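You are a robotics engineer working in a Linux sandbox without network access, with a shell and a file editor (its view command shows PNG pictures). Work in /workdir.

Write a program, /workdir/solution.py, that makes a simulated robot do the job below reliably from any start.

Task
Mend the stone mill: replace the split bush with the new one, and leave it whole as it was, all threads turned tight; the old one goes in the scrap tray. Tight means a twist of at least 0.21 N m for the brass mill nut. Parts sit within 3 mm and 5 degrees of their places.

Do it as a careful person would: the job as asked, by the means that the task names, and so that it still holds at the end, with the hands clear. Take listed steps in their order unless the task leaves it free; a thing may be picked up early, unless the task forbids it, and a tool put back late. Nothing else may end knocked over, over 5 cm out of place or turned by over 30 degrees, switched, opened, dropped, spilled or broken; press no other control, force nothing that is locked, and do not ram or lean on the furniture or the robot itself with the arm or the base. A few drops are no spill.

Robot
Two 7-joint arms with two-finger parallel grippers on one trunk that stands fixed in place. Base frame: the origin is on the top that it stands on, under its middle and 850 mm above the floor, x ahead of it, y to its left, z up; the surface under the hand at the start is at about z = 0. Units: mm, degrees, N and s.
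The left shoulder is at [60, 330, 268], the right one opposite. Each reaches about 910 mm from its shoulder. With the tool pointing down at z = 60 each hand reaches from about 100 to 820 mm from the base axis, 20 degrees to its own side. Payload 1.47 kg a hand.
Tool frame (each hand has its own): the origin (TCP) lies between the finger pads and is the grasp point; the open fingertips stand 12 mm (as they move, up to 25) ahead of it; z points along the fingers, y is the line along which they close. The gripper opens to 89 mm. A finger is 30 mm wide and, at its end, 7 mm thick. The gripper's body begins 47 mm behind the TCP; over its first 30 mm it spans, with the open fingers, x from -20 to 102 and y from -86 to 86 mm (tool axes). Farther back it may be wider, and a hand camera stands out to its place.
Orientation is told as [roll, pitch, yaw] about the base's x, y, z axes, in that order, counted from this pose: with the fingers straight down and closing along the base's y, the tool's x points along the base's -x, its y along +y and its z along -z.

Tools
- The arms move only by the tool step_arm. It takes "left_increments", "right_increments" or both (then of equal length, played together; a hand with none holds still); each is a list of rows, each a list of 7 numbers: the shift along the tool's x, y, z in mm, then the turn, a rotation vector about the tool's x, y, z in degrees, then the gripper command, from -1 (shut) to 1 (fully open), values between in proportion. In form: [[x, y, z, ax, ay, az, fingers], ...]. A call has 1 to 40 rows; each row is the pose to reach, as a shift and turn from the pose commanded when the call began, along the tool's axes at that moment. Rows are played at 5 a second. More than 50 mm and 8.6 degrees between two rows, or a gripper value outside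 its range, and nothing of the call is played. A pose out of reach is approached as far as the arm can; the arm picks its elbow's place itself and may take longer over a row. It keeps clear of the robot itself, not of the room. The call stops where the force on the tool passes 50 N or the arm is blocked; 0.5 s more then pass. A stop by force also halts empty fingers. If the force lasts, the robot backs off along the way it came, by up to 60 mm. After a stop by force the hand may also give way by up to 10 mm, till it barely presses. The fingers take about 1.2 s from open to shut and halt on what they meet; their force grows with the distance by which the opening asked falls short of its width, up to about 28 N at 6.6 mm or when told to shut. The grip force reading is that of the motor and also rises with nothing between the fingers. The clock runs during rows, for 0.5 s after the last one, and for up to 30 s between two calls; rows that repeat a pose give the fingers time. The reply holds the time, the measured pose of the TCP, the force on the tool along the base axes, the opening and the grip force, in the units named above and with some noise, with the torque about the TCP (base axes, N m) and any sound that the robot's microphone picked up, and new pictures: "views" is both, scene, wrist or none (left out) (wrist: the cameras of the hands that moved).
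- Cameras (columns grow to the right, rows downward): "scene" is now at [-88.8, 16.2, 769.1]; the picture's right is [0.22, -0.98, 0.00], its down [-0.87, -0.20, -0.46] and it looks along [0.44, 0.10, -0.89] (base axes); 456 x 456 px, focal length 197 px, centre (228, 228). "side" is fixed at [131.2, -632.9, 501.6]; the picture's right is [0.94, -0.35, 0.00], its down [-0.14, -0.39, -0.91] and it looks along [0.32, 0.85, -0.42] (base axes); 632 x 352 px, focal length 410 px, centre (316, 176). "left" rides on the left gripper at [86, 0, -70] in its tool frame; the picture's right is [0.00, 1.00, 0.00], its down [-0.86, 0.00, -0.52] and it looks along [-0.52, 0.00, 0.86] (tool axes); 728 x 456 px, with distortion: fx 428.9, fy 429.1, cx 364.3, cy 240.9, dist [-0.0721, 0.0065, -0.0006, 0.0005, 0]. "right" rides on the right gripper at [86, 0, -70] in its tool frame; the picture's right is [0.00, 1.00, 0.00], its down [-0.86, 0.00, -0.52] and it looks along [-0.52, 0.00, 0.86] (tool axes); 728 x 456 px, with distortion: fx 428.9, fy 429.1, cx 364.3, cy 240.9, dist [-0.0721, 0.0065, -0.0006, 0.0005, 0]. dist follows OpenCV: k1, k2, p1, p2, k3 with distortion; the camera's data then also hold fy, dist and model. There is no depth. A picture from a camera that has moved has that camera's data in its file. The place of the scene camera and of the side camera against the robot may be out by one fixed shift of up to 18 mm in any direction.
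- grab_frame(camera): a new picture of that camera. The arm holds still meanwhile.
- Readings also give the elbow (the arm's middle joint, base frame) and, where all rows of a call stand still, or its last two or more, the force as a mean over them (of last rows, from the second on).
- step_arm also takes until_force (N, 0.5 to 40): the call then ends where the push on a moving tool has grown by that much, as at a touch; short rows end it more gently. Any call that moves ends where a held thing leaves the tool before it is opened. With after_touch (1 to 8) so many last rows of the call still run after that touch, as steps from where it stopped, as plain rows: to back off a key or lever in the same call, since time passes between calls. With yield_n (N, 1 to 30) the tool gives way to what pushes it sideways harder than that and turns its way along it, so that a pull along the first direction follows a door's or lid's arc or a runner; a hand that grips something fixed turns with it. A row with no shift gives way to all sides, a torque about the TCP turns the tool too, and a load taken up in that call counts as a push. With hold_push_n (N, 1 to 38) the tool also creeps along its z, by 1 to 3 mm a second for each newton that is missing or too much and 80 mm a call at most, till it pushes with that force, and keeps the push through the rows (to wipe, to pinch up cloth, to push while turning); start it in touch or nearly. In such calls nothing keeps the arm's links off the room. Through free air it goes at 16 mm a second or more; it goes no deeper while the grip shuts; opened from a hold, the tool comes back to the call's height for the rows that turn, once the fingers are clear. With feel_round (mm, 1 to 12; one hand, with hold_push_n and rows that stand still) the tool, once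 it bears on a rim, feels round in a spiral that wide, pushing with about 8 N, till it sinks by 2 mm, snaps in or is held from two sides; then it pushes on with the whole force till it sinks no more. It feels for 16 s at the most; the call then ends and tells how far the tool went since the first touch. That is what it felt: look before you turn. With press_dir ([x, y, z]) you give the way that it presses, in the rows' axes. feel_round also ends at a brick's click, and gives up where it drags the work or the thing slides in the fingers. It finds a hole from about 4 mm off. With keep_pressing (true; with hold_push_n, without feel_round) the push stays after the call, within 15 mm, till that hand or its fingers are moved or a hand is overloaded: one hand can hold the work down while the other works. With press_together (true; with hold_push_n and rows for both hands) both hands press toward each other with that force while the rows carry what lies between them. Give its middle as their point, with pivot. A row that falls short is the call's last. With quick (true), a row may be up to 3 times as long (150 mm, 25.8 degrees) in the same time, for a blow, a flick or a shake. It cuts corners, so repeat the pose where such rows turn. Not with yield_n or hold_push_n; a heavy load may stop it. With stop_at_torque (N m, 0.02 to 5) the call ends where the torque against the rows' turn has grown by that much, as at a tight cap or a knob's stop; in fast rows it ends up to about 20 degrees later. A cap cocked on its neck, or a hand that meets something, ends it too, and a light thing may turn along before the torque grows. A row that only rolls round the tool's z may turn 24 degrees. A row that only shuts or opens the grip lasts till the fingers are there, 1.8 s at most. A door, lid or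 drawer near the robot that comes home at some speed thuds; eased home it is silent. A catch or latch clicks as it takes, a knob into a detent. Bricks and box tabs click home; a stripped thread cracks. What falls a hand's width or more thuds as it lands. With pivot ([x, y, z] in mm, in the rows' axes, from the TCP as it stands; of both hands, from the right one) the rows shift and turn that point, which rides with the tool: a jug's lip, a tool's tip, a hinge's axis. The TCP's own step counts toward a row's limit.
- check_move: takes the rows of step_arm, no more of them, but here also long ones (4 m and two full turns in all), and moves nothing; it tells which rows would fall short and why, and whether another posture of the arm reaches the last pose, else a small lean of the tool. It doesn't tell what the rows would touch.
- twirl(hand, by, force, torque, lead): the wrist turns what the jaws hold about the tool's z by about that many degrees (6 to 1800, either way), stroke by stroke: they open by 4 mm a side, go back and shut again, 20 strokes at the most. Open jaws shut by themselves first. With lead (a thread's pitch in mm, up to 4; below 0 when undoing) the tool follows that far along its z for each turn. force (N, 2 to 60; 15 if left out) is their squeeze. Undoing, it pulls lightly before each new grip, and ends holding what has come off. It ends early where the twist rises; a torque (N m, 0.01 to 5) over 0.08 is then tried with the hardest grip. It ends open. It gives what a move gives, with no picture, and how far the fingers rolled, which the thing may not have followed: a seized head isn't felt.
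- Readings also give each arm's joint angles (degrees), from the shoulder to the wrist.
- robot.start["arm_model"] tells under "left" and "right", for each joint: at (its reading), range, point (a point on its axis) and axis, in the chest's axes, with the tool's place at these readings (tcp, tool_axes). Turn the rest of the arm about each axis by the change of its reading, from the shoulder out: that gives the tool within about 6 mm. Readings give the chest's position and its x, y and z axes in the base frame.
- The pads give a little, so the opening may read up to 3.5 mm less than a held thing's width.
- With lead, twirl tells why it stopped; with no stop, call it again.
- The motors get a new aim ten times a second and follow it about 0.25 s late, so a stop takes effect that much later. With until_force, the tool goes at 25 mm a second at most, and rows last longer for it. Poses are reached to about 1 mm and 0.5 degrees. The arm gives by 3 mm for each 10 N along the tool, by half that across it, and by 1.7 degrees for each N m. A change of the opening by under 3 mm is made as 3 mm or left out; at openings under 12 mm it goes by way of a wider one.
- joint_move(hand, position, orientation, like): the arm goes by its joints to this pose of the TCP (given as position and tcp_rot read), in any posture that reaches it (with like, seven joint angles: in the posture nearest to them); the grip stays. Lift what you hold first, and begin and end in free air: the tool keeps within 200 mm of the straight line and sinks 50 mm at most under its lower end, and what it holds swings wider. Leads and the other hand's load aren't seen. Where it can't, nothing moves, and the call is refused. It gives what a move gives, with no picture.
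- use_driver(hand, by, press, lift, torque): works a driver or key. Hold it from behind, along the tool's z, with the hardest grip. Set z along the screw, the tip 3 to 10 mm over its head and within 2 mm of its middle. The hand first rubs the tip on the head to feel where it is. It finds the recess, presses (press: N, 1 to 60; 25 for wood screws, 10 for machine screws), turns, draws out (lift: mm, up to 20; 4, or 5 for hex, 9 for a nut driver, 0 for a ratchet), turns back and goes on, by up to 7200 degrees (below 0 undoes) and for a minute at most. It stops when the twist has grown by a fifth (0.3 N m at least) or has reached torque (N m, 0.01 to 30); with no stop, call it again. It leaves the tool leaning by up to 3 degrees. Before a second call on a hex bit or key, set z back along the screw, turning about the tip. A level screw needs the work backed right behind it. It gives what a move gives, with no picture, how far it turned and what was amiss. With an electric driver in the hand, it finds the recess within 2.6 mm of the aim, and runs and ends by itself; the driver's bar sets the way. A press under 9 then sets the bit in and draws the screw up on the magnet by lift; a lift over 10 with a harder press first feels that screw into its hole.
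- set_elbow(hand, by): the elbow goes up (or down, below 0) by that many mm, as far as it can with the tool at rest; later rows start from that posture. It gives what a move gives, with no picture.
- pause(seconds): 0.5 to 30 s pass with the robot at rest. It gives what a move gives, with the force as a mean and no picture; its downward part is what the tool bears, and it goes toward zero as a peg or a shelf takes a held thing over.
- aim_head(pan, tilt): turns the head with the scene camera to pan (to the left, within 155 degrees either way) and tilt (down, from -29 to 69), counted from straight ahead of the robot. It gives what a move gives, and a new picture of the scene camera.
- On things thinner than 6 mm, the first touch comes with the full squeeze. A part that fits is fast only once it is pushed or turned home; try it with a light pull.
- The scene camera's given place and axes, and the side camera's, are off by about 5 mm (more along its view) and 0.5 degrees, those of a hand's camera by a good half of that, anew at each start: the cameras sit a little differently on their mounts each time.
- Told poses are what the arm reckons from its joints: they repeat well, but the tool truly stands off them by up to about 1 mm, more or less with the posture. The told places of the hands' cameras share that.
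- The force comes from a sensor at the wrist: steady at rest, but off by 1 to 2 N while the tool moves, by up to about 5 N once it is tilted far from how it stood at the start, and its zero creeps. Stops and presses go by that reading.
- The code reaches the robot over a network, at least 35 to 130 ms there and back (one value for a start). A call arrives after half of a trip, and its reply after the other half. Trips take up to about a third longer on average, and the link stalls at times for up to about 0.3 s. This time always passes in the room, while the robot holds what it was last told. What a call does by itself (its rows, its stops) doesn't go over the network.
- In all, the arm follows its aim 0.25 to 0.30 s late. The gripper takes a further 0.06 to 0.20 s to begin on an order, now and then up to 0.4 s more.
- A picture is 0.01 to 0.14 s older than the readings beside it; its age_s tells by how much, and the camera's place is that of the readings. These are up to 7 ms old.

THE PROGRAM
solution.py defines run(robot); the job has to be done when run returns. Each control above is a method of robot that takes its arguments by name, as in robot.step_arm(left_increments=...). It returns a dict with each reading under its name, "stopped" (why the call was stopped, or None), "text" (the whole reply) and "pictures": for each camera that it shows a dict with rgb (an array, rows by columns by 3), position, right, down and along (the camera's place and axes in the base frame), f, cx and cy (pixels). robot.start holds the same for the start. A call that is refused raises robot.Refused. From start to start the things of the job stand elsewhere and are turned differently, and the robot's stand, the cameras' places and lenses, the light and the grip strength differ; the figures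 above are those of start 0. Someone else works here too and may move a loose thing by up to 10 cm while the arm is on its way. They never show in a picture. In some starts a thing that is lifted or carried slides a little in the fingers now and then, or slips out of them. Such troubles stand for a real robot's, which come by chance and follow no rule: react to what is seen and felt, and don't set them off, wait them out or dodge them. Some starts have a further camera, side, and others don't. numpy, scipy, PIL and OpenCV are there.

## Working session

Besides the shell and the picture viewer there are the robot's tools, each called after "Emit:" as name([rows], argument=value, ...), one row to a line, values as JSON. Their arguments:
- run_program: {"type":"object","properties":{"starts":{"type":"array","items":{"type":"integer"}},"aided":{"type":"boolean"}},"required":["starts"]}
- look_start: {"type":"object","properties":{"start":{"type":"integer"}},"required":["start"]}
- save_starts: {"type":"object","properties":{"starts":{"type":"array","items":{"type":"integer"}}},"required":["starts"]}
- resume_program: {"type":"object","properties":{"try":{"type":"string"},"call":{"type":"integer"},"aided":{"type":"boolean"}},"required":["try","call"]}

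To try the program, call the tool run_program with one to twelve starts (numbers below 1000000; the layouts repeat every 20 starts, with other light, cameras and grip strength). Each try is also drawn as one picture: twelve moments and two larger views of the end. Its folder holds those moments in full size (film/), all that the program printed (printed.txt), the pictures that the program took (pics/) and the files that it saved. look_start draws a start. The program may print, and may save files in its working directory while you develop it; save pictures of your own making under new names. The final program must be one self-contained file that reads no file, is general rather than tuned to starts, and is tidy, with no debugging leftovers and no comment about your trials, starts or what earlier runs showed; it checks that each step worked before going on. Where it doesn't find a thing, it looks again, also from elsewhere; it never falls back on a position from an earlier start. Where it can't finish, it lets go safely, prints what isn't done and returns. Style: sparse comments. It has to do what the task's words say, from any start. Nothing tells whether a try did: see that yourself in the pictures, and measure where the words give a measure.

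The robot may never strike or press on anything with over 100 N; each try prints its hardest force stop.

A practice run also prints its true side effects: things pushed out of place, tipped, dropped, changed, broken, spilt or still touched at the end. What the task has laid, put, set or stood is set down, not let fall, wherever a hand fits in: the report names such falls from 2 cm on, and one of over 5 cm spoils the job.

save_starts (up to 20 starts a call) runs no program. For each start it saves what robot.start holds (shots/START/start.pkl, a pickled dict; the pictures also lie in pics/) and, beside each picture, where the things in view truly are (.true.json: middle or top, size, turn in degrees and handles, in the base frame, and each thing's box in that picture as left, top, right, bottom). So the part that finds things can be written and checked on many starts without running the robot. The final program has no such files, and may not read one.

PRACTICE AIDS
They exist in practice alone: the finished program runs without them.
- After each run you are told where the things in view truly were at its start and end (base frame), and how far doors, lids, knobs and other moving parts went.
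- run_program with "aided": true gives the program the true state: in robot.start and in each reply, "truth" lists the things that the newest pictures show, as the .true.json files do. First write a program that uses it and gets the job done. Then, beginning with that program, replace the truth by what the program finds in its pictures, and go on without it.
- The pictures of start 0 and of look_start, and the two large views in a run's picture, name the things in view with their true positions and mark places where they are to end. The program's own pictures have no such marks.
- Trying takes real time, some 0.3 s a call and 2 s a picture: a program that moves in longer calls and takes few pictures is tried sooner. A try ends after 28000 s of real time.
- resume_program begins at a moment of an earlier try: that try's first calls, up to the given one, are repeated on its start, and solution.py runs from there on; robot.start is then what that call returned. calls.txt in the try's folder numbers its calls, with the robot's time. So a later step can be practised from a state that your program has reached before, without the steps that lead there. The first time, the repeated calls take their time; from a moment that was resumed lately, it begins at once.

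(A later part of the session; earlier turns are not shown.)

```bash
cd /workdir && cat dev/debug.py; cat dev/lg.py; ls runs/010_start14; for s in 9 10 12 13 14 15 16 17 18 19; do echo "== $s"; grep -E "tighten|SLID|!!|Trying" runs/010_start$s/log.txt | cut -c1-200; done
```

```text
# ---- development wrapper ----
import pickle as _pk, time as _time, traceback as _tb, sys as _sys
_KEY={'brass mill nut':'nut','top millstone':'stone','new bush':'new','split bush':'old','scrap tray':'tray','stone mill bed':'bed'}
_S=dict(seen={},n=0,calls=0,job=None,t=0)
_LOG=open('log.txt','w')
def _p(*a):
    print(*a,file=_LOG,flush=True)
def _f(v,k=1): return '['+' '.join('%.*f'%(k,x) for x in np.ravel(v))+']'
def _ps(P): return 'None' if P is None else '%s h%.0f t%.1f'%(_f(P.p),heading(P.R[:,0]),P.tilt)
def _truth(d):
    t=d.get('truth')
    if not t: return
    if isinstance(t,dict): t=t['things']
    for x in t:
        k=_KEY.get(x['name'])
        if k:
            v=(x['centre'],x['yaw'],x['tilt'],x['foot_top_z'][0]); o=_S['seen'].get(k)
            if v!=o:
                _S['seen'][k]=v
                _p('        TRUE',k,_f(v[0],0),'yaw',v[1],'tilt',v[2],'foot',v[3])
def _inhand(d,h):
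    job=_S['job']; arm=job and getattr(job,h)
    if arm and arm.held:
        k=arm.held.split()[0]; t=_S['seen'].get(k)
        if t and 'truth' in d:
            R=Rotation.from_euler('xyz',d[h+'_tcp_rot'],degrees=True).as_matrix()@np.diag([-1,1,-1]); c=R.T@(np.array(t[0])-d[h+'_position'])
            o=_S.get('ih')
            if o is None or o[0]!=k: _S['ih']=(k,c)
            elif np.linalg.norm(c-o[1])>2.2: _p('        SLID',k,_f(c-o[1]),'tilt',t[2]); _S['ih']=(k,c)
    elif arm: _S['ih']=None
class _Proxy:
    def __init__(s,r): s.r=r; s.start=r.start; s.Refused=r.Refused; _truth(r.start)
    def __getattr__(s,name):
        f=getattr(s.r,name)
        def call(**k):
            who='/'.join(fr.name for fr in _tb.extract_stack()[-6:-1] if fr.name not in('step','attempt','run','w','<lambda>','call'))
            try: d=f(**k)
            except s.Refused as e: _p('REFUSED',name,who,e); raise
            _S['calls']+=1
            h=k.get('hand') or ('left' if 'left_increments' in k else 'right')
            if name=='check_move': _p('   #%d check'%_S['calls'],d['text'][:110].replace('\n',' '))
            elif name in('grab_frame','aim_head'):
                _S['n']+=1; (cn,c),=[(a,b) for a,b in d['pictures'].items() if a==k.get('camera','scene')]
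                _truth(d); job=_S['job']; arm=getattr(job,cn,None)
                c=dict(c); c['rgb']=cv2.imencode('.jpg',np.ascontiguousarray(c['rgb'][...,::-1]),[cv2.IMWRITE_JPEG_QUALITY,97,cv2.IMWRITE_JPEG_SAMPLING_FACTOR,cv2.IMWRITE_JPEG_SAMPLING_FACTOR_444])[1]
                pp=lambda P:None if P is None else (P.p,P.R)
                _pk.dump(dict(pic=c,cam=cn,who=who,seen=dict(_S['seen']),fix=arm.fix if arm else np.zeros(6),tool=arm and pp(arm.tool),gap=arm and arm.gap,held=arm and arm.held,hold=arm and pp(arm.hold),at=job.bench and {a:pp(b) for a,b in job.bench.at.items()}),open('v%03d.pkl'%_S['n'],'wb'))
                _p('   #%d PIC v%03d'%(_S['calls'],_S['n']),cn,who)
            else:
                ex=' | '.join(l for l in d['text'].split('\n') if not l.startswith(('left','right','chest','head','time')))
                o=' '.join('%s=%s'%(a[:5],b) for a,b in k.items() if a in('until_force','hold_push_n','stop_at_torque','feel_round'))
                _S['t']=d['time']
                _p('   #%d t%.0f'%(_S['calls'],d['time']),h[0],who,o,_f(d[h+'_position']),_f(d[h+'_tcp_rot']),'F',_f(d[h+'_contact_force']),'Tz',d[h+'_torque'][2],'gap',d[h+'_finger_gap'],'q3,7 %.0f %.0f'%(d[h+'_joint angles'][2],d[h+'_joint angles'][6]),ex[:170])
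                _truth(d); _inhand(d,h)
            return d
        return call
def _wrap(owner,name,show):
    f=getattr(owner,name) if isinstance(owner,type) else owner[name]
    def w(*a,**k):
        r=f(*a,**k); _p('  >',name,show(a,r)); return r
    if isinstance(owner,type): setattr(owner,name,w)
    else: owner[name]=w
_g=globals()
_wrap(_g,'spot_in',lambda a,r:'%s %s'%(a[1],_ps(r)))
_wrap(_g,'triangulate',lambda a,r:'%s %s'%(a[1],_ps(r)))
_wrap(_g,'calibrate',lambda a,r:'%s %s miss %.2f n%d'%(_f(r[0],2),_ps(r[1]),r[2],len(a[0])))
_wrap(View,'rim_centre',lambda a,r:None if r is None else _f(r,2))
_wrap(Handling,'see',lambda a,r:'%s %s %s'%(a[2],r,_ps(a[0].bench.at[a[2]])))
_wrap(Handling,'levelled',lambda a,r:_ps(r))
_wrap(_g,'slid_hold',lambda a,r:'%s seen %s believed %s'%(a[1],_ps(r),_ps(a[2])))
_wrap(Handling,'grasp',lambda a,r:'%s %s %s lean %s'%(a[1].hand,a[2],_ps(r),r and round(lean_of(r.inverse()*a[0].bench.at[a[2]]))))
_wrap(Job,'tighten',lambda a,r:'%s undone %.0f'%(r,a[0].undone))
_att=Job.attempt
_stp=Job.steps
def _steps(s):
    _S['steps']=_stp(s); return list(_S['steps'])[_S.get('first',0):]
Job.steps=_steps
def _attempt(s,arm,action):
    _S['job']=s; _p('== STEP',[t for t,_,a in _S['steps'] if a==action],arm.hand,_S['calls'])
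    _save(s); return _att(s,arm,action)
def _plain(o):
    if isinstance(o,Pose): return ('POSE',o.p,o.R)
    if isinstance(o,dict): return {k:_plain(v) for k,v in o.items()}
    if isinstance(o,(Arm,Bench)): return ('OBJ',{k:_plain(v) for k,v in vars(o).items() if k!='robot'})
    return o
def _save(s): _pk.dump({k:_plain(v) for k,v in vars(s).items() if k!='robot'},open('state%03d.pkl'%_S['calls'],'wb'))
Job.attempt=_attempt
_print=print
def print(*a,**k):
    if 'file' in k: return _print(*a,**k)
    _print('t%.0f'%_S['t'],*a); _p('!!',*a)
_run=run
def run(robot):
    t0=_time.time()
    try: _run(_Proxy(robot))
    except Exception: _p(_tb.format_exc()); print(_tb.format_exc()[-400:])
    print('real %.0f calls %d pics %d'%(_time.time()-t0,_S['calls'],_S['n']))
import sys,re
f,a,b=sys.argv[1],int(sys.argv[2]),int(sys.argv[3]); drop=sys.argv[4] if len(sys.argv)>4 else 'settle|check every'
n=0; keep=True
for l in open('runs/%s/log.txt'%f):
    m=re.match(r'   #(\d+)',l)
    if m: n=int(m.group(1)); keep=not re.search(drop,l)
    if a<=n<=b and (keep or not m) and not (not m and re.search(drop,l)):
        l=re.sub(r' \S*/(\w+/\w+) ',r' \1 ',l.strip()); l=l.replace('; the commanded pose is now the measured','').replace('.0 ',' ').replace('.0]',']')
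        print(l[:int(sys.argv[5]) if len(sys.argv)>5 else 170])
calls.txt
film
film.png
log.txt
pics
printed.txt
solution.py
state000.pkl
state005.pkl
state025.pkl
state032.pkl
state054.pkl
state058.pkl
state137.pkl
state160.pkl
state183.pkl
state222.pkl
state251.pkl
v001.pkl
v002.pkl
v003.pkl
v004.pkl
v005.pkl
v006.pkl
v007.pkl
v008.pkl
v009.pkl
v010.pkl
v011.pkl
v012.pkl
v013.pkl
v014.pkl
v015.pkl
v016.pkl
v017.pkl
v018.pkl
v019.pkl
v020.pkl
v021.pkl
v022.pkl
v023.pkl
v024.pkl
v025.pkl
v026.pkl
v027.pkl
v028.pkl
v029.pkl
v030.pkl
v031.pkl
v032.pkl
v033.pkl
v034.pkl
== 9
        SLID nut [0.5 -2.2 -0.4] tilt 1
        SLID nut [1.6 1.7 -0.8] tilt 0
   #257 t433 r tighten/regrip_nut/open  [318.3 96.6 150.8] [-0.3 0.1 -40.4] F [-0.3 -0.5 -0.3] Tz 0.0 gap 42.0 q3,7 18 -78 
   #258 t434 r tighten/regrip_nut/settle/follow  [318.6 99.1 150.7] [-0.3 0.1 -40.4] F [-0.3 -0.5 -0.4] Tz 0.01 gap 42.0 q3,7 18 -78 
   #259 t435 r tighten/regrip_nut/settle/follow  [318.7 99.1 150.7] [-0.3 0.1 -40.4] F [-0.4 -0.4 -0.5] Tz 0.0 gap 42.0 q3,7 18 -78 
   #260 t436 r tighten/regrip_nut/settle/follow  [318.5 99.9 150.6] [0.0 -0.3 -40.4] F [-0.3 -0.5 -0.5] Tz 0.01 gap 42.0 q3,7 18 -77 
   #261 t437 r tighten/regrip_nut/shut_on/shut  [316.3 98.1 150.4] [-0.4 -0.4 -40.4] F [-4.6 -6.4 2.5] Tz -0.01 gap 29.3 q3,7 18 -77 
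   #262 t438 r <genexpr>/tighten/roll  [316.4 98.1 150.4] [-0.4 -0.2 -42.7] F [-4.1 -5.7 0.7] Tz 0.04 gap 29.3 q3,7 18 -75 
   #263 t438 r <genexpr>/tighten/roll  [316.4 98.1 150.4] [-0.3 -0.3 -45.1] F [-3.9 -5.3 0.8] Tz 0.04 gap 29.3 q3,7 18 -73 
   #264 t439 r <genexpr>/tighten/roll  [316.4 98.1 150.4] [-0.3 -0.1 -47.7] F [-3.9 -5.3 1.1] Tz 0.03 gap 29.3 q3,7 18 -70 
   #265 t440 r <genexpr>/tighten/roll  [316.4 98.0 150.4] [-0.3 -0.2 -50.2] F [-4.0 -4.9 0.8] Tz 0.04 gap 29.3 q3,7 17 -68 
   #266 t441 r <genexpr>/tighten/roll  [316.4 98.1 150.3] [-0.3 -0.2 -52.4] F [-4.3 -4.9 1.2] Tz 0.04 gap 29.3 q3,7 17 -65 
  > tighten False undone 1998
   #301 t532 r tighten/regrip_nut/open  [316.3 100.9 144.8] [0.0 -0.3 133.2] F [0.0 -0.6 -0.4] Tz 0.01 gap 42.0 q3,7 6 107 
   #302 t534 r tighten/regrip_nut/roll  [315.8 101.3 144.9] [0.0 -0.2 -179.5] F [0.0 -0.7 -0.5] Tz 0.0 gap 42.0 q3,7 11 61 
   #303 t535 r tighten/regrip_nut/settle/follow  [318.0 100.3 145.0] [0.0 -0.2 -179.8] F [-0.1 -0.7 -0.6] Tz 0.02 gap 42.0 q3,7 11 61 
   #304 t536 r tighten/regrip_nut/shut_on/shut  [318.0 100.0 145.0] [0.0 -0.2 -179.8] F [-0.1 -1.6 -0.6] Tz -0.03 gap 29.7 q3,7 11 61 
   #305 t537 r <genexpr>/tighten/roll  [318.0 100.0 145.0] [0.0 -0.2 177.9] F [-0.1 -1.1 -0.5] Tz 0.16 gap 29.7 q3,7 10 63 
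   #306 t538 r <genexpr>/tighten/roll  [318.0 99.9 145.0] [0.0 -0.2 175.6] F [-0.2 -0.9 -0.3] Tz 0.16 gap 29.7 q3,7 10 65 
   #307 t539 r <genexpr>/tighten/roll  [318.0 99.9 145.0] [0.0 -0.2 173.4] F [-0.1 -0.9 -0.6] Tz 0.27 gap 29.7 q3,7 10 67 
   #308 t539 r <genexpr>/tighten/roll  [318.0 99.9 145.0] [0.0 -0.2 172.1] F [0.0 -0.6 -0.6] Tz 0.24 gap 29.7 q3,7 10 69 
   #309 t540 r <genexpr>/tighten/roll  [318.0 99.9 145.0] [0.0 -0.1 170.8] F [-0.3 -0.6 -0.7] Tz 0.27 gap 29.7 q3,7 10 70 
   #310 t541 r <genexpr>/tighten/roll  [318.1 99.9 145.0] [0.0 -0.1 169.7] F [-0.3 -0.6 -0.4] Tz 0.26 gap 29.7 q3,7 10 71 
   #311 t542 r <genexpr>/tighten/roll  [318.1 99.8 145.0] [0.0 -0.1 168.4] F [-0.2 -0.6 -0.4] Tz 0.19 gap 29.3 q3,7 10 72 
   #312 t543 r <genexpr>/tighten/roll  [318.0 99.8 145.0] [0.1 -0.1 166.3] F [0.0 -0.4 -0.5] Tz 0.29 gap 29.3 q3,7 9 74 
   #313 t544 r <genexpr>/tighten/roll  [317.9 99.8 145.0] [0.1 -0.1 165.3] F [-0.1 -1.0 -0.3] Tz 0.32 gap 29.3 q3,7 9 75 
  > tighten True undone 137
!! The mill is mended.
!! real 1627 calls 318 pics 34
== 10
   #270 t458 r tighten/regrip_nut/open  [261.9 7.7 149.1] [-0.2 0.0 -2.2] F [-0.7 0.4 -0.4] Tz -0.01 gap 42.0 q3,7 10 -120 
   #271 t459 r tighten/regrip_nut/settle/follow  [261.9 7.7 149.1] [-0.2 0.0 -2.2] F [-0.7 0.4 -0.5] Tz -0.01 gap 42.0 q3,7 10 -120 
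   #272 t460 r tighten/regrip_nut/settle/follow  [262.1 8.9 149.2] [-0.2 0.0 -2.2] F [-0.8 0.4 -0.3] Tz -0.01 gap 42.0 q3,7 10 -120 
   #273 t462 r tighten/regrip_nut/settle/follow  [262.0 7.8 149.2] [-0.2 0.0 -2.2] F [-0.9 0.7 -0.6] Tz -0.01 gap 42.0 q3,7 10 -120 
   #274 t463 r tighten/regrip_nut/shut_on/shut  [261.9 7.7 149.3] [0.1 0.0 -2.2] F [-1.0 0.4 -0.3] Tz -0.01 gap 30.0 q3,7 10 -120 
   #275 t464 r <genexpr>/tighten/roll  [261.9 7.6 149.3] [0.1 0.0 -4.8] F [-1.0 0.1 -0.5] Tz 0.02 gap 30.0 q3,7 11 -118 
   #276 t465 r <genexpr>/tighten/roll  [261.9 7.6 149.2] [0.1 0.0 -7.0] F [-0.8 0.3 -0.5] Tz 0.01 gap 30.0 q3,7 11 -116 
   #277 t466 r <genexpr>/tighten/roll  [261.9 7.5 149.2] [0.0 0.0 -9.7] F [-0.9 -0.2 -0.5] Tz 0.0 gap 30.0 q3,7 11 -113 
   #278 t466 r <genexpr>/tighten/roll  [261.9 7.5 149.2] [-0.1 0.0 -12.1] F [-1.0 -2.4 0.5] Tz 0.02 gap 30.0 q3,7 11 -110 
   #279 t467 r <genexpr>/tighten/roll  [261.9 7.5 149.2] [-0.1 0.0 -14.8] F [-1.2 -2.5 0.4] Tz 0.01 gap 30.0 q3,7 11 -108 
  > tighten False undone 1500
   #302 t530 r tighten/regrip_nut/open  [260.5 9.3 145.0] [0.0 -0.4 123.0] F [-0.8 0.7 -0.7] Tz -0.02 gap 42.0 q3,7 30 111 
   #303 t531 r tighten/regrip_nut/roll  [260.6 9.2 145.0] [0.0 -0.3 174.6] F [-0.7 0.5 -0.7] Tz -0.03 gap 42.0 q3,7 26 60 
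   #304 t532 r tighten/regrip_nut/settle/follow  [261.8 9.3 144.8] [-0.1 -0.3 174.3] F [-0.8 0.5 -0.7] Tz -0.03 gap 42.0 q3,7 26 61 
   #305 t533 r tighten/regrip_nut/settle/follow  [261.6 8.2 144.9] [-0.1 0.2 174.3] F [-0.7 0.7 -0.5] Tz -0.03 gap 42.0 q3,7 26 61 
   #306 t534 r tighten/regrip_nut/shut_on/shut  [261.6 8.2 145.0] [-0.1 0.2 174.3] F [-0.8 0.8 -0.7] Tz -0.1 gap 29.5 q3,7 26 61 
   #307 t535 r <genexpr>/tighten/roll  [261.4 8.2 145.0] [-0.1 0.2 172.2] F [-1.0 0.2 -0.1] Tz 0.11 gap 29.5 q3,7 26 63 
   #308 t536 r <genexpr>/tighten/roll  [261.4 8.2 145.0] [-0.1 0.2 169.8] F [-1.1 0.5 -0.4] Tz 0.13 gap 29.5 q3,7 27 66 
   #309 t537 r <genexpr>/tighten/roll  [261.4 8.2 145.0] [-0.1 0.2 167.4] F [-1.0 0.7 -0.5] Tz 0.2 gap 29.5 q3,7 27 68 
   #310 t538 r <genexpr>/tighten/roll  [261.4 8.2 145.0] [-0.1 0.2 166.0] F [-1.0 0.5 -0.5] Tz 0.23 gap 29.5 q3,7 27 69 
   #311 t539 r <genexpr>/tighten/roll  [261.4 8.2 144.9] [-0.1 0.2 164.9] F [-1.1 0.4 -0.3] Tz 0.24 gap 29.5 q3,7 27 70 
   #312 t540 r <genexpr>/tighten/roll  [261.4 8.2 144.9] [-0.1 0.2 164.0] F [-0.8 0.5 -0.4] Tz 0.25 gap 29.2 q3,7 27 71 
  > tighten True undone 174
!! The mill is mended.
!! real 1602 calls 317 pics 34
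== 12
   #302 t510 r tighten/regrip_nut/open  [263.1 -151.1 144.9] [-0.1 -0.1 -43.2] F [-0.1 -0.5 0.2] Tz 0.01 gap 41.4 q3,7 -5 -92 
   #303 t512 r tighten/regrip_nut/shut_on/shut  [263.1 -151.1 144.9] [-0.1 -0.1 -43.2] F [-0.6 -1.0 0.8] Tz 0.02 gap 29.6 q3,7 -5 -92 
   #304 t513 r <genexpr>/tighten/roll  [263.0 -151.0 144.8] [-0.1 -0.1 -45.5] F [1.1 1.5 0.4] Tz 0.18 gap 29.6 q3,7 -5 -90 
   #305 t513 r <genexpr>/tighten/roll  [263.0 -150.9 144.8] [-0.1 -0.1 -47.6] F [0.2 -1.4 0.7] Tz 0.24 gap 29.6 q3,7 -4 -88 
   #306 t514 r <genexpr>/tighten/roll  [262.9 -150.9 144.8] [-0.1 -0.1 -49.0] F [0.5 -1.0 0.2] Tz 0.34 gap 29.6 q3,7 -4 -87 
  > tighten True undone 165
!! The mill is mended.
!! real 1588 calls 311 pics 35
== 13
   #294 t539 r tighten/regrip_nut/open  [348.2 -0.9 145.0] [0.2 0.0 94.6] F [0.7 0.1 -0.2] Tz 0.0 gap 41.9 q3,7 23 134 
   #295 t541 r tighten/regrip_nut/roll  [348.3 -1.0 144.8] [0.2 -0.1 169.0] F [0.7 0.4 -0.2] Tz -0.01 gap 41.9 q3,7 24 60 
   #296 t542 r tighten/regrip_nut/settle/follow  [348.2 -1.0 144.8] [0.2 -0.1 168.8] F [0.7 0.4 -0.2] Tz 0.0 gap 41.9 q3,7 24 60 
   #297 t543 r tighten/regrip_nut/shut_on/shut  [348.3 -0.8 144.9] [-0.1 -0.1 168.8] F [1.6 -0.5 -0.6] Tz -0.02 gap 30.1 q3,7 24 60 
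   #298 t544 r <genexpr>/tighten/roll  [348.3 -0.8 144.9] [-0.1 -0.1 166.8] F [1.6 -0.2 -0.5] Tz 0.14 gap 30.1 q3,7 24 62 
   #299 t545 r <genexpr>/tighten/roll  [348.3 -0.8 144.9] [-0.1 0.0 164.5] F [1.5 0.4 -0.2] Tz 0.24 gap 30.1 q3,7 24 64 
   #300 t545 r <genexpr>/tighten/roll  [348.3 -0.8 144.9] [-0.1 0.0 163.4] F [0.7 -0.7 0.8] Tz 0.3 gap 30.1 q3,7 24 65 
   #301 t546 r <genexpr>/tighten/roll  [348.2 -0.8 144.8] [-0.1 0.0 162.2] F [0.9 0.0 0.0] Tz 0.28 gap 30.1 q3,7 24 67 
  > tighten True undone 159
!! The mill is mended.
!! real 1695 calls 306 pics 35
== 14
!! Trying again: the right hand fell short
        SLID stone [-0.3 -0.6 3.3] tilt 5
   #312 t548 r tighten/regrip_nut/open  [286.3 108.0 144.8] [0.1 -0.1 111.2] F [-0.2 -0.1 -0.3] Tz 0.01 gap 42.1 q3,7 5 132 
   #313 t549 r tighten/regrip_nut/roll  [286.9 107.9 144.6] [0.1 0.0 -176.6] F [0.1 0.4 -0.1] Tz 0.01 gap 42.1 q3,7 11 61 
   #314 t550 r tighten/regrip_nut/settle/follow  [285.3 108.2 144.6] [0.1 0.0 -176.8] F [0.1 0.2 -0.2] Tz 0.01 gap 42.1 q3,7 11 62 
   #315 t551 r tighten/regrip_nut/settle/follow  [286.4 107.9 144.7] [0.1 0.0 -176.8] F [0.1 -0.2 -0.5] Tz 0.01 gap 42.1 q3,7 11 61 
   #316 t552 r tighten/regrip_nut/settle/follow  [286.4 108.7 144.6] [-0.2 0.0 -176.5] F [0.1 0.0 -0.3] Tz 0.0 gap 42.1 q3,7 11 61 
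   #317 t554 r tighten/regrip_nut/shut_on/shut  [286.6 107.9 144.5] [-0.1 0.0 -176.5] F [-0.5 -2.6 0.5] Tz 0.04 gap 29.6 q3,7 11 61 
   #318 t555 r <genexpr>/tighten/roll  [286.8 107.9 144.5] [0.0 0.0 -178.9] F [1.7 -2.9 -0.3] Tz 0.16 gap 29.6 q3,7 11 63 
   #319 t556 r <genexpr>/tighten/roll  [286.4 107.9 144.4] [-0.1 0.1 178.8] F [1.1 -2.7 0.2] Tz 0.16 gap 29.6 q3,7 11 66 
   #320 t556 r <genexpr>/tighten/roll  [286.8 107.9 144.4] [0.0 0.1 176.7] F [0.4 -3.9 0.4] Tz 0.18 gap 29.6 q3,7 11 68 
   #321 t557 r <genexpr>/tighten/roll  [286.2 107.9 144.4] [0.0 0.2 174.4] F [1.3 -3.7 0.5] Tz 0.16 gap 29.6 q3,7 11 70 
   #322 t558 r <genexpr>/tighten/roll  [286.3 108.0 144.4] [0.0 -0.1 172.3] F [0.6 -3.7 0.4] Tz 0.15 gap 29.6 q3,7 11 72 
   #323 t559 r <genexpr>/tighten/roll  [286.2 108.0 144.4] [0.0 0.0 169.8] F [0.7 -4.0 0.3] Tz 0.22 gap 29.6 q3,7 10 75 
   #324 t560 r <genexpr>/tighten/roll  [286.3 108.0 144.3] [0.1 0.0 168.2] F [0.5 -4.2 0.4] Tz 0.28 gap 29.6 q3,7 10 76 
   #325 t560 r <genexpr>/tighten/roll  [286.3 108.1 144.3] [0.0 0.0 167.4] F [0.2 -4.4 0.8] Tz 0.24 gap 29.6 q3,7 10 77 
   #326 t561 r <genexpr>/tighten/roll  [286.4 108.0 144.3] [0.0 0.0 166.0] F [-0.1 -4.5 0.7] Tz 0.25 gap 29.2 q3,7 10 78 
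   #327 t562 r <genexpr>/tighten/roll  [286.5 108.1 144.2] [0.1 0.0 164.9] F [0.9 -3.4 0.1] Tz 0.25 gap 29.2 q3,7 10 80 
   #328 t563 r <genexpr>/tighten/roll  [286.4 108.1 144.2] [0.0 0.0 164.1] F [0.2 -3.3 -0.6] Tz 0.29 gap 29.2 q3,7 10 80 
  > tighten True undone 165
!! The mill is mended.
!! real 1675 calls 333 pics 34
== 15
   #303 t523 r tighten/regrip_nut/open  [280.0 31.8 144.4] [0.1 0.0 103.5] F [0.2 0.2 0.6] Tz -0.01 gap 42.0 q3,7 32 134 
   #304 t524 r tighten/regrip_nut/roll  [280.0 32.0 144.3] [0.2 0.0 177.6] F [0.6 -0.3 0.3] Tz 0.0 gap 42.0 q3,7 30 60 
   #305 t526 r tighten/regrip_nut/shut_on/shut  [280.0 31.9 144.3] [0.2 0.0 177.3] F [-0.1 -0.6 0.8] Tz -0.06 gap 30.0 q3,7 30 60 
   #306 t526 r <genexpr>/tighten/roll  [280.0 31.9 144.3] [0.2 0.0 175.1] F [0.1 -0.4 0.6] Tz 0.14 gap 30.0 q3,7 30 62 
   #307 t527 r <genexpr>/tighten/roll  [280.0 31.9 144.3] [0.2 0.0 172.5] F [0.5 0.0 0.1] Tz 0.24 gap 30.0 q3,7 30 65 
   #308 t528 r <genexpr>/tighten/roll  [280.0 31.9 144.3] [0.2 0.0 171.4] F [0.6 -0.3 0.3] Tz 0.22 gap 30.0 q3,7 30 66 
   #309 t529 r <genexpr>/tighten/roll  [280.0 31.9 144.2] [0.2 -0.1 170.1] F [0.1 -0.6 1.1] Tz 0.29 gap 30.0 q3,7 30 67 
   #310 t530 r <genexpr>/tighten/roll  [280.0 31.9 144.2] [0.1 -0.1 168.8] F [-0.1 -0.3 0.1] Tz 0.28 gap 30.0 q3,7 31 69 
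  > tighten True undone 161
!! The mill is mended.
!! real 1642 calls 315 pics 34
== 16
   #302 t493 r tighten/regrip_nut/open  [271.3 -67.9 144.6] [-0.1 -0.2 -11.9] F [0.2 -0.2 0.5] Tz 0.0 gap 42.0 q3,7 -2 -116 
   #303 t495 r tighten/regrip_nut/shut_on/shut  [271.3 -67.9 144.6] [-0.1 -0.2 -11.9] F [0.0 -0.2 0.8] Tz 0.04 gap 29.6 q3,7 -2 -116 
   #304 t496 r <genexpr>/tighten/roll  [271.3 -67.9 144.6] [-0.2 -0.2 -13.8] F [0.1 -0.3 0.7] Tz 0.16 gap 29.6 q3,7 -2 -114 
   #305 t497 r <genexpr>/tighten/roll  [271.2 -67.9 144.6] [-0.2 -0.2 -16.3] F [-0.2 -0.5 0.4] Tz 0.19 gap 29.6 q3,7 -1 -112 
   #306 t497 r <genexpr>/tighten/roll  [271.2 -67.9 144.6] [-0.2 -0.2 -18.2] F [-0.2 -0.3 0.5] Tz 0.16 gap 29.6 q3,7 -1 -110 
   #307 t498 r <genexpr>/tighten/roll  [271.2 -67.9 144.6] [-0.1 -0.3 -20.6] F [-0.4 -0.7 0.5] Tz 0.14 gap 29.6 q3,7 -1 -108 
   #308 t499 r <genexpr>/tighten/roll  [271.2 -67.9 144.6] [-0.1 -0.3 -23.2] F [-0.2 -0.2 0.6] Tz 0.16 gap 29.6 q3,7 -0 -105 
   #309 t500 r <genexpr>/tighten/roll  [271.1 -67.9 144.6] [-0.1 -0.3 -25.5] F [-0.6 -0.1 0.4] Tz 0.13 gap 29.6 q3,7 0 -103 
   #310 t501 r <genexpr>/tighten/roll  [271.1 -67.9 144.6] [-0.1 -0.3 -28.0] F [0.1 -0.2 0.4] Tz 0.19 gap 29.6 q3,7 0 -100 
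   #311 t501 r <genexpr>/tighten/roll  [271.1 -67.9 144.6] [-0.2 -0.3 -29.8] F [-0.2 -0.8 0.9] Tz 0.19 gap 29.6 q3,7 1 -99 
   #312 t502 r <genexpr>/tighten/roll  [271.1 -67.8 144.6] [-0.1 -0.3 -31.7] F [-0.3 -0.7 0.8] Tz 0.27 gap 29.6 q3,7 1 -97 
   #313 t503 r <genexpr>/tighten/roll  [271.0 -67.8 144.6] [-0.1 -0.3 -32.7] F [-0.3 -0.3 0.6] Tz 0.3 gap 29.6 q3,7 1 -96 
  > tighten True undone 162
!! The mill is mended.
!! real 1482 calls 318 pics 35
== 17
        SLID stone [-0.6 0.1 2.3] tilt 3
        SLID stone [-0.7 0.1 4.0] tilt 7
        SLID old [0.2 -0.1 -3.2] tilt 0
        SLID new [-15.7 0.1 20.3] tilt 13
        SLID new [4.2 1.0 -2.1] tilt 1
!! Trying again: the new bush does not go onto the spindle
        SLID new [0.0 -0.6 3.3] tilt 1
        SLID stone [-1.0 -0.3 3.3] tilt 5
   #321 t573 r tighten/regrip_nut/open  [265.7 -43.4 144.8] [0.1 0.0 87.7] F [-0.3 0.0 0.0] Tz 0.0 gap 42.1 q3,7 36 135 
   #322 t574 r tighten/regrip_nut/roll  [265.9 -43.0 145.2] [0.0 0.1 162.6] F [-0.4 0.0 -0.2] Tz -0.01 gap 42.1 q3,7 25 64 
   #323 t576 r tighten/regrip_nut/settle/follow  [266.0 -43.1 145.2] [0.0 0.1 162.3] F [-0.4 -0.2 -0.3] Tz 0.0 gap 42.1 q3,7 25 64 
   #324 t576 r tighten/regrip_nut/settle/follow  [265.8 -43.2 144.2] [0.0 -0.2 162.6] F [-0.3 -0.2 -0.1] Tz 0.0 gap 42.1 q3,7 25 64 
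   #325 t578 r tighten/regrip_nut/shut_on/shut  [265.9 -43.0 144.2] [0.0 -0.2 162.6] F [-0.1 0.6 -0.1] Tz -0.01 gap 29.7 q3,7 25 64 
   #326 t578 r <genexpr>/tighten/roll  [265.9 -43.0 144.2] [0.0 -0.2 160.5] F [-0.4 0.2 0.1] Tz 0.14 gap 29.7 q3,7 26 66 
   #327 t579 r <genexpr>/tighten/roll  [265.3 -42.8 144.2] [-0.1 -0.1 158.0] F [1.2 1.0 0.0] Tz 0.07 gap 29.2 q3,7 26 68 
   #328 t580 r <genexpr>/tighten/roll  [265.1 -42.9 144.0] [-0.2 -0.1 155.5] F [-0.5 2.9 -0.2] Tz 0.09 gap 29.2 q3,7 26 71 
   #329 t581 r <genexpr>/tighten/roll  [264.7 -42.7 144.0] [-0.2 -0.1 153.1] F [-1.7 3.1 0.0] Tz 0.15 gap 28.8 q3,7 27 73 
   #330 t582 r <genexpr>/tighten/roll  [265.1 -42.8 144.0] [-0.2 -0.1 150.5] F [-1.7 2.4 0.2] Tz 0.16 gap 28.8 q3,7 27 75 
   #331 t582 r <genexpr>/tighten/roll  [265.0 -42.8 144.0] [-0.3 -0.1 148.4] F [0.2 3.5 0.1] Tz 0.2 gap 29.2 q3,7 27 77 
   #332 t583 r <genexpr>/tighten/roll  [265.0 -42.7 144.0] [-0.1 0.1 146.5] F [-0.1 3.0 -0.1] Tz 0.25 gap 29.2 q3,7 28 80 
   #333 t584 r <genexpr>/tighten/roll  [265.1 -42.7 144.0] [-0.1 -0.2 145.5] F [0.3 2.9 0.0] Tz 0.27 gap 29.2 q3,7 28 80 
   #334 t585 r <genexpr>/tighten/roll  [265.1 -42.7 144.0] [-0.1 -0.2 144.5] F [0.3 2.8 -0.1] Tz 0.29 gap 29.2 q3,7 28 81 
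  > tighten True undone 164
!! The mill is mended.
!! real 1732 calls 339 pics 42
== 18
        SLID stone [-0.5 0.3 4.1] tilt 5
        SLID old [-0.9 0.5 -8.0] tilt 1
        SLID new [0.8 -0.2 3.3] tilt 0
   #306 t504 r tighten/regrip_nut/open  [255.3 14.6 145.0] [0.1 -0.1 101.7] F [0.1 0.4 0.4] Tz 0.01 gap 42.0 q3,7 32 134 
   #307 t505 r tighten/regrip_nut/roll  [255.3 14.8 145.0] [0.1 -0.1 175.7] F [-0.1 0.0 0.2] Tz 0.01 gap 42.0 q3,7 26 61 
   #308 t506 r tighten/regrip_nut/shut_on/shut  [255.6 15.5 145.0] [0.0 -0.1 175.7] F [0.3 2.6 0.3] Tz 0.09 gap 29.6 q3,7 26 61 
   #309 t507 r <genexpr>/tighten/roll  [255.6 15.5 145.0] [0.0 -0.1 173.2] F [-0.2 0.9 0.9] Tz 0.17 gap 29.6 q3,7 26 64 
   #310 t508 r <genexpr>/tighten/roll  [255.6 15.5 145.0] [0.0 -0.1 171.0] F [0.0 0.3 0.8] Tz 0.23 gap 29.6 q3,7 27 66 
   #311 t509 r <genexpr>/tighten/roll  [255.6 15.5 145.0] [0.0 -0.1 169.7] F [0.4 0.1 0.6] Tz 0.23 gap 29.6 q3,7 27 67 
   #312 t510 r <genexpr>/tighten/roll  [255.6 15.5 145.0] [0.1 0.0 168.3] F [-0.2 -0.5 0.7] Tz 0.28 gap 29.6 q3,7 27 68 
   #313 t510 r <genexpr>/tighten/roll  [255.6 15.5 145.0] [0.1 0.0 167.2] F [0.3 0.2 0.0] Tz 0.24 gap 29.6 q3,7 27 70 
   #314 t511 r <genexpr>/tighten/roll  [255.6 15.5 145.0] [0.1 0.0 166.0] F [0.1 -0.3 0.8] Tz 0.34 gap 29.6 q3,7 27 71 
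  > tighten True undone 162
!! The mill is mended.
!! real 1481 calls 319 pics 36
== 19
        SLID new [-5.0 -7.1 34.8] tilt 0
!! Trying again: the new bush slipped out of the fingers
   #342 t536 r tighten/regrip_nut/open  [239.4 44.2 144.7] [-0.1 0.1 114.0] F [-0.3 0.0 0.2] Tz 0.0 gap 42.0 q3,7 37 128 
   #343 t538 r tighten/regrip_nut/roll  [239.4 44.2 144.7] [-0.1 0.1 -178.3] F [-0.1 0.1 0.1] Tz 0.0 gap 42.0 q3,7 33 60 
   #344 t539 r tighten/regrip_nut/shut_on/shut  [239.4 44.3 144.6] [-0.1 0.1 -178.3] F [-0.4 0.7 0.4] Tz 0.08 gap 29.9 q3,7 34 60 
   #345 t540 r <genexpr>/tighten/roll  [239.4 44.3 144.6] [-0.1 0.1 179.7] F [-0.3 0.0 0.8] Tz 0.14 gap 29.9 q3,7 34 62 
   #346 t541 r <genexpr>/tighten/roll  [239.4 44.3 144.6] [-0.1 0.1 177.0] F [-0.1 -0.2 0.9] Tz 0.18 gap 29.9 q3,7 34 65 
   #347 t542 r <genexpr>/tighten/roll  [239.3 44.3 144.6] [-0.1 0.2 175.1] F [-0.3 -0.1 0.6] Tz 0.18 gap 29.6 q3,7 34 67 
   #348 t543 r <genexpr>/tighten/roll  [239.3 44.3 144.6] [-0.1 0.2 172.9] F [-0.4 0.0 0.4] Tz 0.14 gap 29.6 q3,7 34 69 
   #349 t544 r <genexpr>/tighten/roll  [239.3 44.3 144.6] [-0.1 0.2 170.2] F [-0.2 0.3 0.7] Tz 0.09 gap 29.3 q3,7 34 72 
   #350 t544 r <genexpr>/tighten/roll  [239.3 44.3 144.6] [-0.1 0.2 167.7] F [0.3 0.4 0.4] Tz 0.13 gap 29.3 q3,7 34 74 
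   #351 t545 r <genexpr>/tighten/roll  [239.2 44.3 144.6] [-0.1 0.2 165.4] F [-0.1 0.1 0.3] Tz 0.15 gap 28.7 q3,7 34 76 
   #352 t546 r <genexpr>/tighten/roll  [239.2 44.4 144.5] [-0.1 0.2 163.2] F [-0.2 0.1 0.0] Tz 0.21 gap 29.3 q3,7 34 79 
   #353 t547 r <genexpr>/tighten/roll  [239.2 44.4 144.5] [-0.1 0.2 161.4] F [-0.1 -0.1 0.2] Tz 0.21 gap 29.3 q3,7 35 80 
   #354 t548 r <genexpr>/tighten/roll  [239.2 44.4 144.5] [0.0 0.2 159.7] F [-0.3 -0.2 0.2] Tz 0.23 gap 29.3 q3,7 35 82 
   #355 t548 r <genexpr>/tighten/roll  [239.1 44.4 144.5] [0.0 0.2 158.6] F [0.0 -0.2 0.3] Tz 0.24 gap 29.3 q3,7 35 83 
   #356 t549 r <genexpr>/tighten/roll  [239.1 44.5 144.5] [0.0 0.2 157.4] F [0.1 0.1 0.1] Tz 0.28 gap 29.3 q3,7 35 85 
   #357 t550 r <genexpr>/tighten/roll  [239.0 44.5 144.5] [0.0 0.2 156.5] F [0.0 0.0 0.1] Tz 0.32 gap 29.3 q3,7 35 86 
  > tighten True undone 166
!! The mill is mended.
!! real 1717 calls 362 pics 37
```

```bash
cd /workdir && grep -n "STEP\|!!" runs/010_start14/log.txt; python3 dev/lg.py 010_start14 128 150 'XXX' 210
```

```text
7:== STEP ['find the mill'] right 0
13:== STEP ['set up the left camera', 'set up the right camera'] left 5
41:== STEP ['find the new bush'] left 25
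52:== STEP ['set up the left camera', 'set up the right camera'] right 32
82:== STEP ['find the scrap tray'] right 54
89:== STEP ['take off the nut'] right 58
182:!! Trying again: the right hand fell short
202:== STEP ['take off the top stone'] right 137
241:== STEP ['put the split bush in the scrap tray'] right 160
280:== STEP ['fit the new bush'] left 183
340:== STEP ['put the top stone back'] right 222
388:== STEP ['screw the nut on tight'] right 251
523:!! The mill is mended.
524:!! real 1675 calls 333 pics 34
#128 check right hand would fall short: row 1, 2 (row 1: the arm would meet the other arm; short by 115 mm and 30 deg
#129 check every row is in reach
#130 t212 r travel/follow  [197.8 -8.1 58.1] [0.1 0 14.7] F [0 0 -0.9] Tz 0 gap 30 q3,7 16 -129
TRUE nut [197 -8 40] yaw 151 tilt 0 foot 30.0
#131 PIC v018 right recover/put_aside/carry/look_past_load/look
> slid_hold nut seen None believed [-0 0 27.9] h-163 t179.9
#132 t214 r set_down/follow until=4 [196.6 -7.9 44.1] [0.1 0 15.2] F [0.1 -0.2 -0.7] Tz 0 gap 30 q3,7 16 -128
TRUE nut [196 -8 26] yaw 151 tilt 0 foot 16.0
#133 t216 r set_down/follow until=2.5 [196.7 -7.4 36.4] [0.1 0 15.2] F [0.2 0.3 0] Tz -0.01 gap 30 q3,7 16 -128 stopped in row 6 (right hand): the force on the tool changed by as much as was asked; the commande
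TRUE nut [196 -8 18] yaw 151 tilt 0 foot 8.0
#134 t217 r release/open  [196.7 -7.5 36.3] [0.1 0 15.2] F [-0.1 0.2 0.1] Tz 0 gap 42.1 q3,7 16 -128
#135 t218 r release/follow  [197.2 -7.8 91.7] [0.1 0 15.2] F [0.1 0.1 -0.4] Tz 0 gap 42.1 q3,7 16 -131
#136 PIC v019 right recover/put_aside/set_down/release/look
> spot_in nut [195.5 -6.9 8] h-2 t0.0
> see nut True [195.5 -6.9 8] h-2 t0.0
#137 t220 r recover/follow  [197.3 -7.6 146.4] [0.1 -0.1 15.2] F [0.1 0 -0.3] Tz 0 gap 42.1 q3,7 14 -133
== STEP ['take off the top stone'] right 137
#138 check every row is in reach
#139 check every row is in reach
> grasp right stone [286.6 108.3 120] h91 t180 lean 0
#140 t223 r approach/open  [197.3 -7.8 146.1] [-0.2 0 15.2] F [0.2 -0.1 -0.3] Tz 0 gap 69.8 q3,7 15 -133
#141 t227 r travel/follow  [286.7 108.7 174.8] [-0.2 -0.1 -89] F [-0.1 0.1 -0.1] Tz 0.01 gap 69.8 q3,7 19 -26
#142 PIC v020 right clear_away/pick/approach/look
> rim_centre [286.03 108.49]
> see stone True [286 108.5 60] h91 t0.0
#143 t229 r settle/follow  [286.6 108.6 174.8] [-0.2 -0.1 -89] F [0 0.1 -0.1] Tz 0.01 gap 69.8 q3,7 19 -26
#144 t230 r settle/follow  [285.4 108.6 174.8] [-0.2 -0.1 -88.9] F [-0.1 0.2 -0.1] Tz 0 gap 69.8 q3,7 19 -26
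#145 t231 r settle/follow  [286.7 108.2 174.9] [0.3 0.4 -89] F [0 -0.1 -0.2] Tz 0 gap 69.8 q3,7 19 -26
#146 t234 r grip/follow until=5 [285.4 108.3 119.9] [-0.1 -0.1 -88.9] F [0.2 -0.1 -0.1] Tz 0.01 gap 69.8 q3,7 18 -24
#147 t235 r settle/follow  [285.4 108.4 120.2] [0 0 -88.9] F [0.1 -0.4 0] Tz 0.02 gap 69.8 q3,7 18 -24
#148 t236 r settle/follow  [285.4 108.4 120.1] [0 0 -88.9] F [0.2 0 0.1] Tz 0.02 gap 69.8 q3,7 18 -24
#149 t237 r settle/follow  [286.5 108.4 120.2] [0 0 -89.4] F [0.1 -0.2 0] Tz 0 gap 69.8 q3,7 18 -24
#150 t239 r shut_on/shut  [286.6 108.3 120] [0 0 -89.4] F [0 -0.3 -0.2] Tz -0.01 gap 48 q3,7 18 -24
TRUE old [286 108 88] yaw -89 tilt 0 foot 60.0
```

```bash
cd /workdir && grep -n "STEP\|!!" runs/010_start17/log.txt; python3 dev/lg.py 010_start17 172 235 'settle|check every' 200
```

```text
6:== STEP ['find the mill'] right 0
11:== STEP ['set up the left camera', 'set up the right camera'] left 4
40:== STEP ['find the new bush'] left 24
51:== STEP ['set up the left camera', 'set up the right camera'] right 31
81:== STEP ['find the scrap tray'] right 53
88:== STEP ['take off the nut'] right 57
193:== STEP ['take off the top stone'] right 132
231:== STEP ['put the split bush in the scrap tray'] right 152
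276:== STEP ['fit the new bush'] left 177
330:!! Trying again: the new bush does not go onto the spindle
387:== STEP ['put the top stone back'] right 237
432:== STEP ['screw the nut on tight'] right 263
546:!! The mill is mended.
547:!! real 1732 calls 339 pics 42
#173 t270 r travel/follow  [294.8 -277 239.9] [-0.2 -0.3 -167.3] F [-0.5 0 0] Tz 0 gap 84.9 q3,7 -16 14
#174 PIC v027 right scrap_old_bush/locate/search/look
> triangulate old bush None
#176 t274 r travel/follow  [256.9 -326.1 239.9] [-0.3 0.2 92.7] F [-0.3 -0.1 0.3] Tz 0 gap 84.9 q3,7 0 89
#177 PIC v028 right scrap_old_bush/locate/search/look
> triangulate old bush [254.6 -286.6 10.5] h3 t0.4
> levelled [254.9 -286.8 12] h3 t0.0
== STEP ['fit the new bush'] left 177
#178 t284 r perch/follow  [257 -326.2 430.9] [-0.3 0.2 92.7] F [-0.3 -0.1 -0.1] Tz 0 gap 84.9 q3,7 0 88
#179 t287 r rest/perch  [330.2 -601 430.2] [-0.1 -0.1 134.9] F [-0.4 -0.2 -0.1] Tz 0 gap 84.9 q3,7 -2 0
#180 t290 l take_over/perch  [274.4 105.8 429.2] [-0.1 -0.2 133.7] F [0 -0.2 -0.1] Tz -0.01 gap 84.9 q3,7 -0 0
> grasp left new bush [201.9 230.4 56] h-30 t180 lean 0
#183 t293 l approach/open  [275 106.2 430.2] [0 -0.2 133.8] F [-0.1 -0.2 0.1] Tz 0 gap 42.1 q3,7 -0 0
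#184 t296 l travel/follow  [202.5 229.1 109.5] [0 0.4 150.3] F [0 -0.2 0] Tz 0 gap 42.1 q3,7 -14 16
#185 PIC v029 left slide_on/over_spindle/pick/approach/look
> spot_in new bush [201.7 229.7 8] h-3 t0.0
> see new bush True [201.7 229.7 8] h-3 t0.0
#187 t301 l grip/follow until=5 [202.1 229.9 56.1] [-0.1 0.1 150.3] F [-0.2 0 0.1] Tz 0 gap 42.1 q3,7 -72 49
#188 t302 l shut_on/shut  [202 229.8 56] [-0.2 0.1 150.3] F [0 0.1 0.2] Tz 0 gap 20.7 q3,7 -72 49
TRUE new [202 231 36] yaw -98 tilt 0 foot 8.0
#189 t303 l lift/follow  [202.1 229.8 59.7] [-0.1 0.1 150.3] F [0.1 0 0] Tz 0 gap 20.7 q3,7 -71 49
TRUE new [201 231 39] yaw -98 tilt 0 foot 11.0
#190 t305 l lift/follow until=12 [202.2 229.9 77.8] [-0.1 0.1 150.3] F [-0.1 -0.1 -0.2] Tz 0 gap 20.7 q3,7 -64 49
TRUE new [201 231 58] yaw -98 tilt 0 foot 30.0
#192 t311 l travel/follow  [266.3 -43.9 197.1] [0 0.3 120.2] F [-0.1 -0.1 -0.2] Tz 0 gap 20.5 q3,7 -73 44
TRUE new [258 -29 156] yaw -128 tilt 13 foot 123.0
SLID new [-15.7 0.1 20.3] tilt 13
#193 PIC v030 left slide_on/over_spindle/carry/look_past_load/look
> slid_hold new bush seen [-0.3 -0 61] h-27 t179.9 believed [-0.2 -0 48] h-27 t179.9
#195 t313 l travel/follow  [267.3 -44.6 211.1] [-0.3 -0.2 119.7] F [-0.1 -0.1 -0.3] Tz -0.01 gap 20.5 q3,7 -72 43
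TRUE new [259 -29 170] yaw -128 tilt 13 foot 137.0
#196 PIC v031 left slide_on/over_spindle/carry/look_past_load/look
> slid_hold new bush seen None believed [-0.3 -0 61] h-27 t179.9
> rim_centre [267.79 -44.67]
TRUE new [259 -30 158] yaw -128 tilt 13 foot 126.0
TRUE new [259 -30 159] yaw -128 tilt 13 foot 126.0
TRUE new [261 -30 157] yaw -128 tilt 13 foot 125.0
TRUE new [260 -29 153] yaw -128 tilt 13 foot 120.0
TRUE new [260 -30 153] yaw -128 tilt 13 foot 120.0
TRUE new [260 -30 152] yaw -128 tilt 13 foot 119.0
#203 t323 l slide_on/follow until=4 [267.6 -44.2 161.8] [0.1 0.1 119.8] F [0 -0.1 0] Tz -0.01 gap 20.5 q3,7 -78 45 stopped in row 13 (left hand): the force on the tool changed by as much as was asked;
TRUE new [260 -29 121] yaw -128 tilt 13 foot 88.0
#204 t328 l slide_on/feel_for_hole hold_=8 feel_=4 [266.5 -41.1 131.9] [-0.3 -1.1 119.7] F [0 -0.1 0.7] Tz 0 gap 20.5 q3,7 -82 45 the left tool went since the first touch: [-0.5, 2.5, -24] | stopped i
TRUE new [258 -26 91] yaw -128 tilt 13 foot 58.0
#205 t328 l slide_on/follow until=4 [266.6 -41.3 131.9] [-0.3 -1.1 119.7] F [0 0.1 0.5] Tz 0 gap 20.5 q3,7 -82 45 stopped in row 2 (left hand): the force on the tool changed by as much as was asked; t
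TRUE new [258 -26 91] yaw -128 tilt 14 foot 58.0
#206 t346 l slide_on/feel_for_hole hold_=8 feel_=4 [269.2 -33.8 126.7] [0 -1.1 118.4] F [-4.1 0.7 8.3] Tz 0.01 gap 20.5 q3,7 -83 43 the left tool went since the first touch: [2.3, 7.4, -5.1]
TRUE bed [267 -61 68] yaw -93 tilt 0 foot 8.0
TRUE new [262 -22 88] yaw -128 tilt 1 foot 60.0
SLID new [4.2 1 -2.1] tilt 1
!! Trying again: the new bush does not go onto the spindle
#207 check left hand would fall short: row 1, 2, 3 (row 1: joint 1 at its end (1 is at the shoulder); short by 50 mm an
#209 t354 l travel/follow  [346.3 -168.6 86.4] [-0.2 0.3 165.1] F [0 -0.1 0] Tz 0 gap 20.5 q3,7 -53 21
TRUE new [333 -165 48] yaw -82 tilt 2 foot 20.0
#210 PIC v032 left recover/put_aside/carry/look_past_load/look
> slid_hold new bush seen None believed [-0.3 -0 61] h-27 t179.9
#211 t356 l set_down/follow until=4 [343.6 -171.1 77.9] [-0.2 0.3 165.1] F [0.1 0 0] Tz 0 gap 20.5 q3,7 -54 20
TRUE new [330 -168 40] yaw -82 tilt 2 foot 11.0
#212 t357 l set_down/follow until=2.5 [343.4 -171.3 74.4] [-0.2 0.3 165.1] F [0.1 -0.1 0.5] Tz 0.01 gap 20.5 q3,7 -53 20 stopped in row 3 (left hand): the force on the tool changed by as much as was a
TRUE new [330 -168 36] yaw -82 tilt 1 foot 8.0
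#213 t358 l release/open  [343.4 -171.3 74.3] [-0.2 0.3 165.1] F [0.1 -0.1 0.2] Tz 0 gap 41.6 q3,7 -53 20
TRUE new [330 -168 36] yaw -82 tilt 0 foot 8.0
#214 t360 l release/follow  [342.8 -171 129.5] [0.1 -0.1 165] F [0 -0.3 0.2] Tz 0 gap 41.6 q3,7 -56 23
#215 PIC v033 left recover/put_aside/set_down/release/look
> spot_in new bush [330.3 -168.5 8] h12 t0.0
> see new bush True [330.3 -168.5 8] h12 t0.0
#216 t362 l recover/follow  [342.8 -171.3 184.8] [0.1 0 165] F [-0.1 -0.1 0] Tz 0 gap 41.6 q3,7 -60 25
> grasp left new bush [330.3 -168.5 56] h-64 t180 lean 0
#219 t366 l travel/follow  [330.2 -168.2 110.8] [-0.1 0.3 115.9] F [0 -0.2 0.4] Tz 0 gap 41.6 q3,7 -48 -22
#220 PIC v034 left slide_on/over_spindle/pick/approach/look
> spot_in new bush [330.6 -168.2 8] h12 t0.0
> see new bush True [330.6 -168.2 8] h12 t0.0
#221 t369 l grip/follow until=5 [331.5 -167.8 55.9] [-0.3 -0.2 116] F [-0.1 -0.2 0.3] Tz 0.01 gap 41.6 q3,7 -44 -25
#223 t372 l shut_on/shut  [330.3 -167.8 56.1] [0.2 -0.4 115.4] F [0 -0.2 0.3] Tz 0 gap 20.5 q3,7 -44 -25
TRUE new [330 -169 36] yaw -88 tilt 0 foot 8.0
#224 t373 l lift/follow  [330.1 -168 58.8] [0.2 -0.4 115.4] F [0 -0.2 0] Tz 0 gap 20.5 q3,7 -44 -25
TRUE new [330 -169 39] yaw -88 tilt 0 foot 11.0
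#225 t374 l lift/follow until=12 [330.7 -168.2 78] [0.2 -0.4 115.4] F [0.2 -0.1 0] Tz 0 gap 20.5 q3,7 -45 -24
TRUE new [331 -170 58] yaw -88 tilt 0 foot 30.0
#227 t379 l travel/follow  [267.3 -44.2 198.1] [-0.1 0 120.2] F [0.3 -0.3 0.1] Tz 0.01 gap 20.5 q3,7 -62 12
TRUE new [268 -45 175] yaw -82 tilt 1 foot 147.0
SLID new [0 -0.6 3.3] tilt 1
#228 PIC v035 left slide_on/over_spindle/carry/look_past_load/look
> slid_hold new bush seen None believed [0.9 -0 48.1] h-77 t179.6
> rim_centre [268.19 -44.25]
TRUE new [267 -44 163] yaw -82 tilt 1 foot 135.0
TRUE new [268 -44 163] yaw -82 tilt 0 foot 135.0
TRUE new [268 -45 157] yaw -82 tilt 0 foot 129.0
#232 t384 l slide_on/follow until=4 [267.7 -44 178.5] [0.1 -0.7 120.2] F [0.1 0 0] Tz 0 gap 20.5 q3,7 -64 9 stopped in row 3 (left hand): the force on the tool changed by as much as was asked; the com
TRUE new [268 -45 155] yaw -82 tilt 0 foot 127.0
#233 t406 l slide_on/feel_for_hole hold_=8 feel_=4 [264.9 -42.3 110.4] [-0.3 0.6 120.3] F [8.6 3.8 9.6] Tz 0.09 gap 20.5 q3,7 -62 -1 the left tool went since the first touch: [-3.0, 1.4, -0.7]
TRUE bed [265 -60 68] yaw -93 tilt 0 foot 8.0
TRUE new [265 -43 88] yaw -82 tilt 0 foot 60.0
#234 t406 l slide_on/follow until=4 [264.9 -42.2 110.4] [-0.3 0.5 120.3] F [0.5 0.4 1.2] Tz 0.01 gap 20.5 q3,7 -62 -1 stopped in row 2 (left hand): the force on the tool changed by as much as was aske
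#235 t408 l release/open  [264.8 -42.2 110.3] [-0.3 0.5 120.3] F [0.2 -0.2 0.1] Tz 0 gap 41.6 q3,7 -62 -1
```

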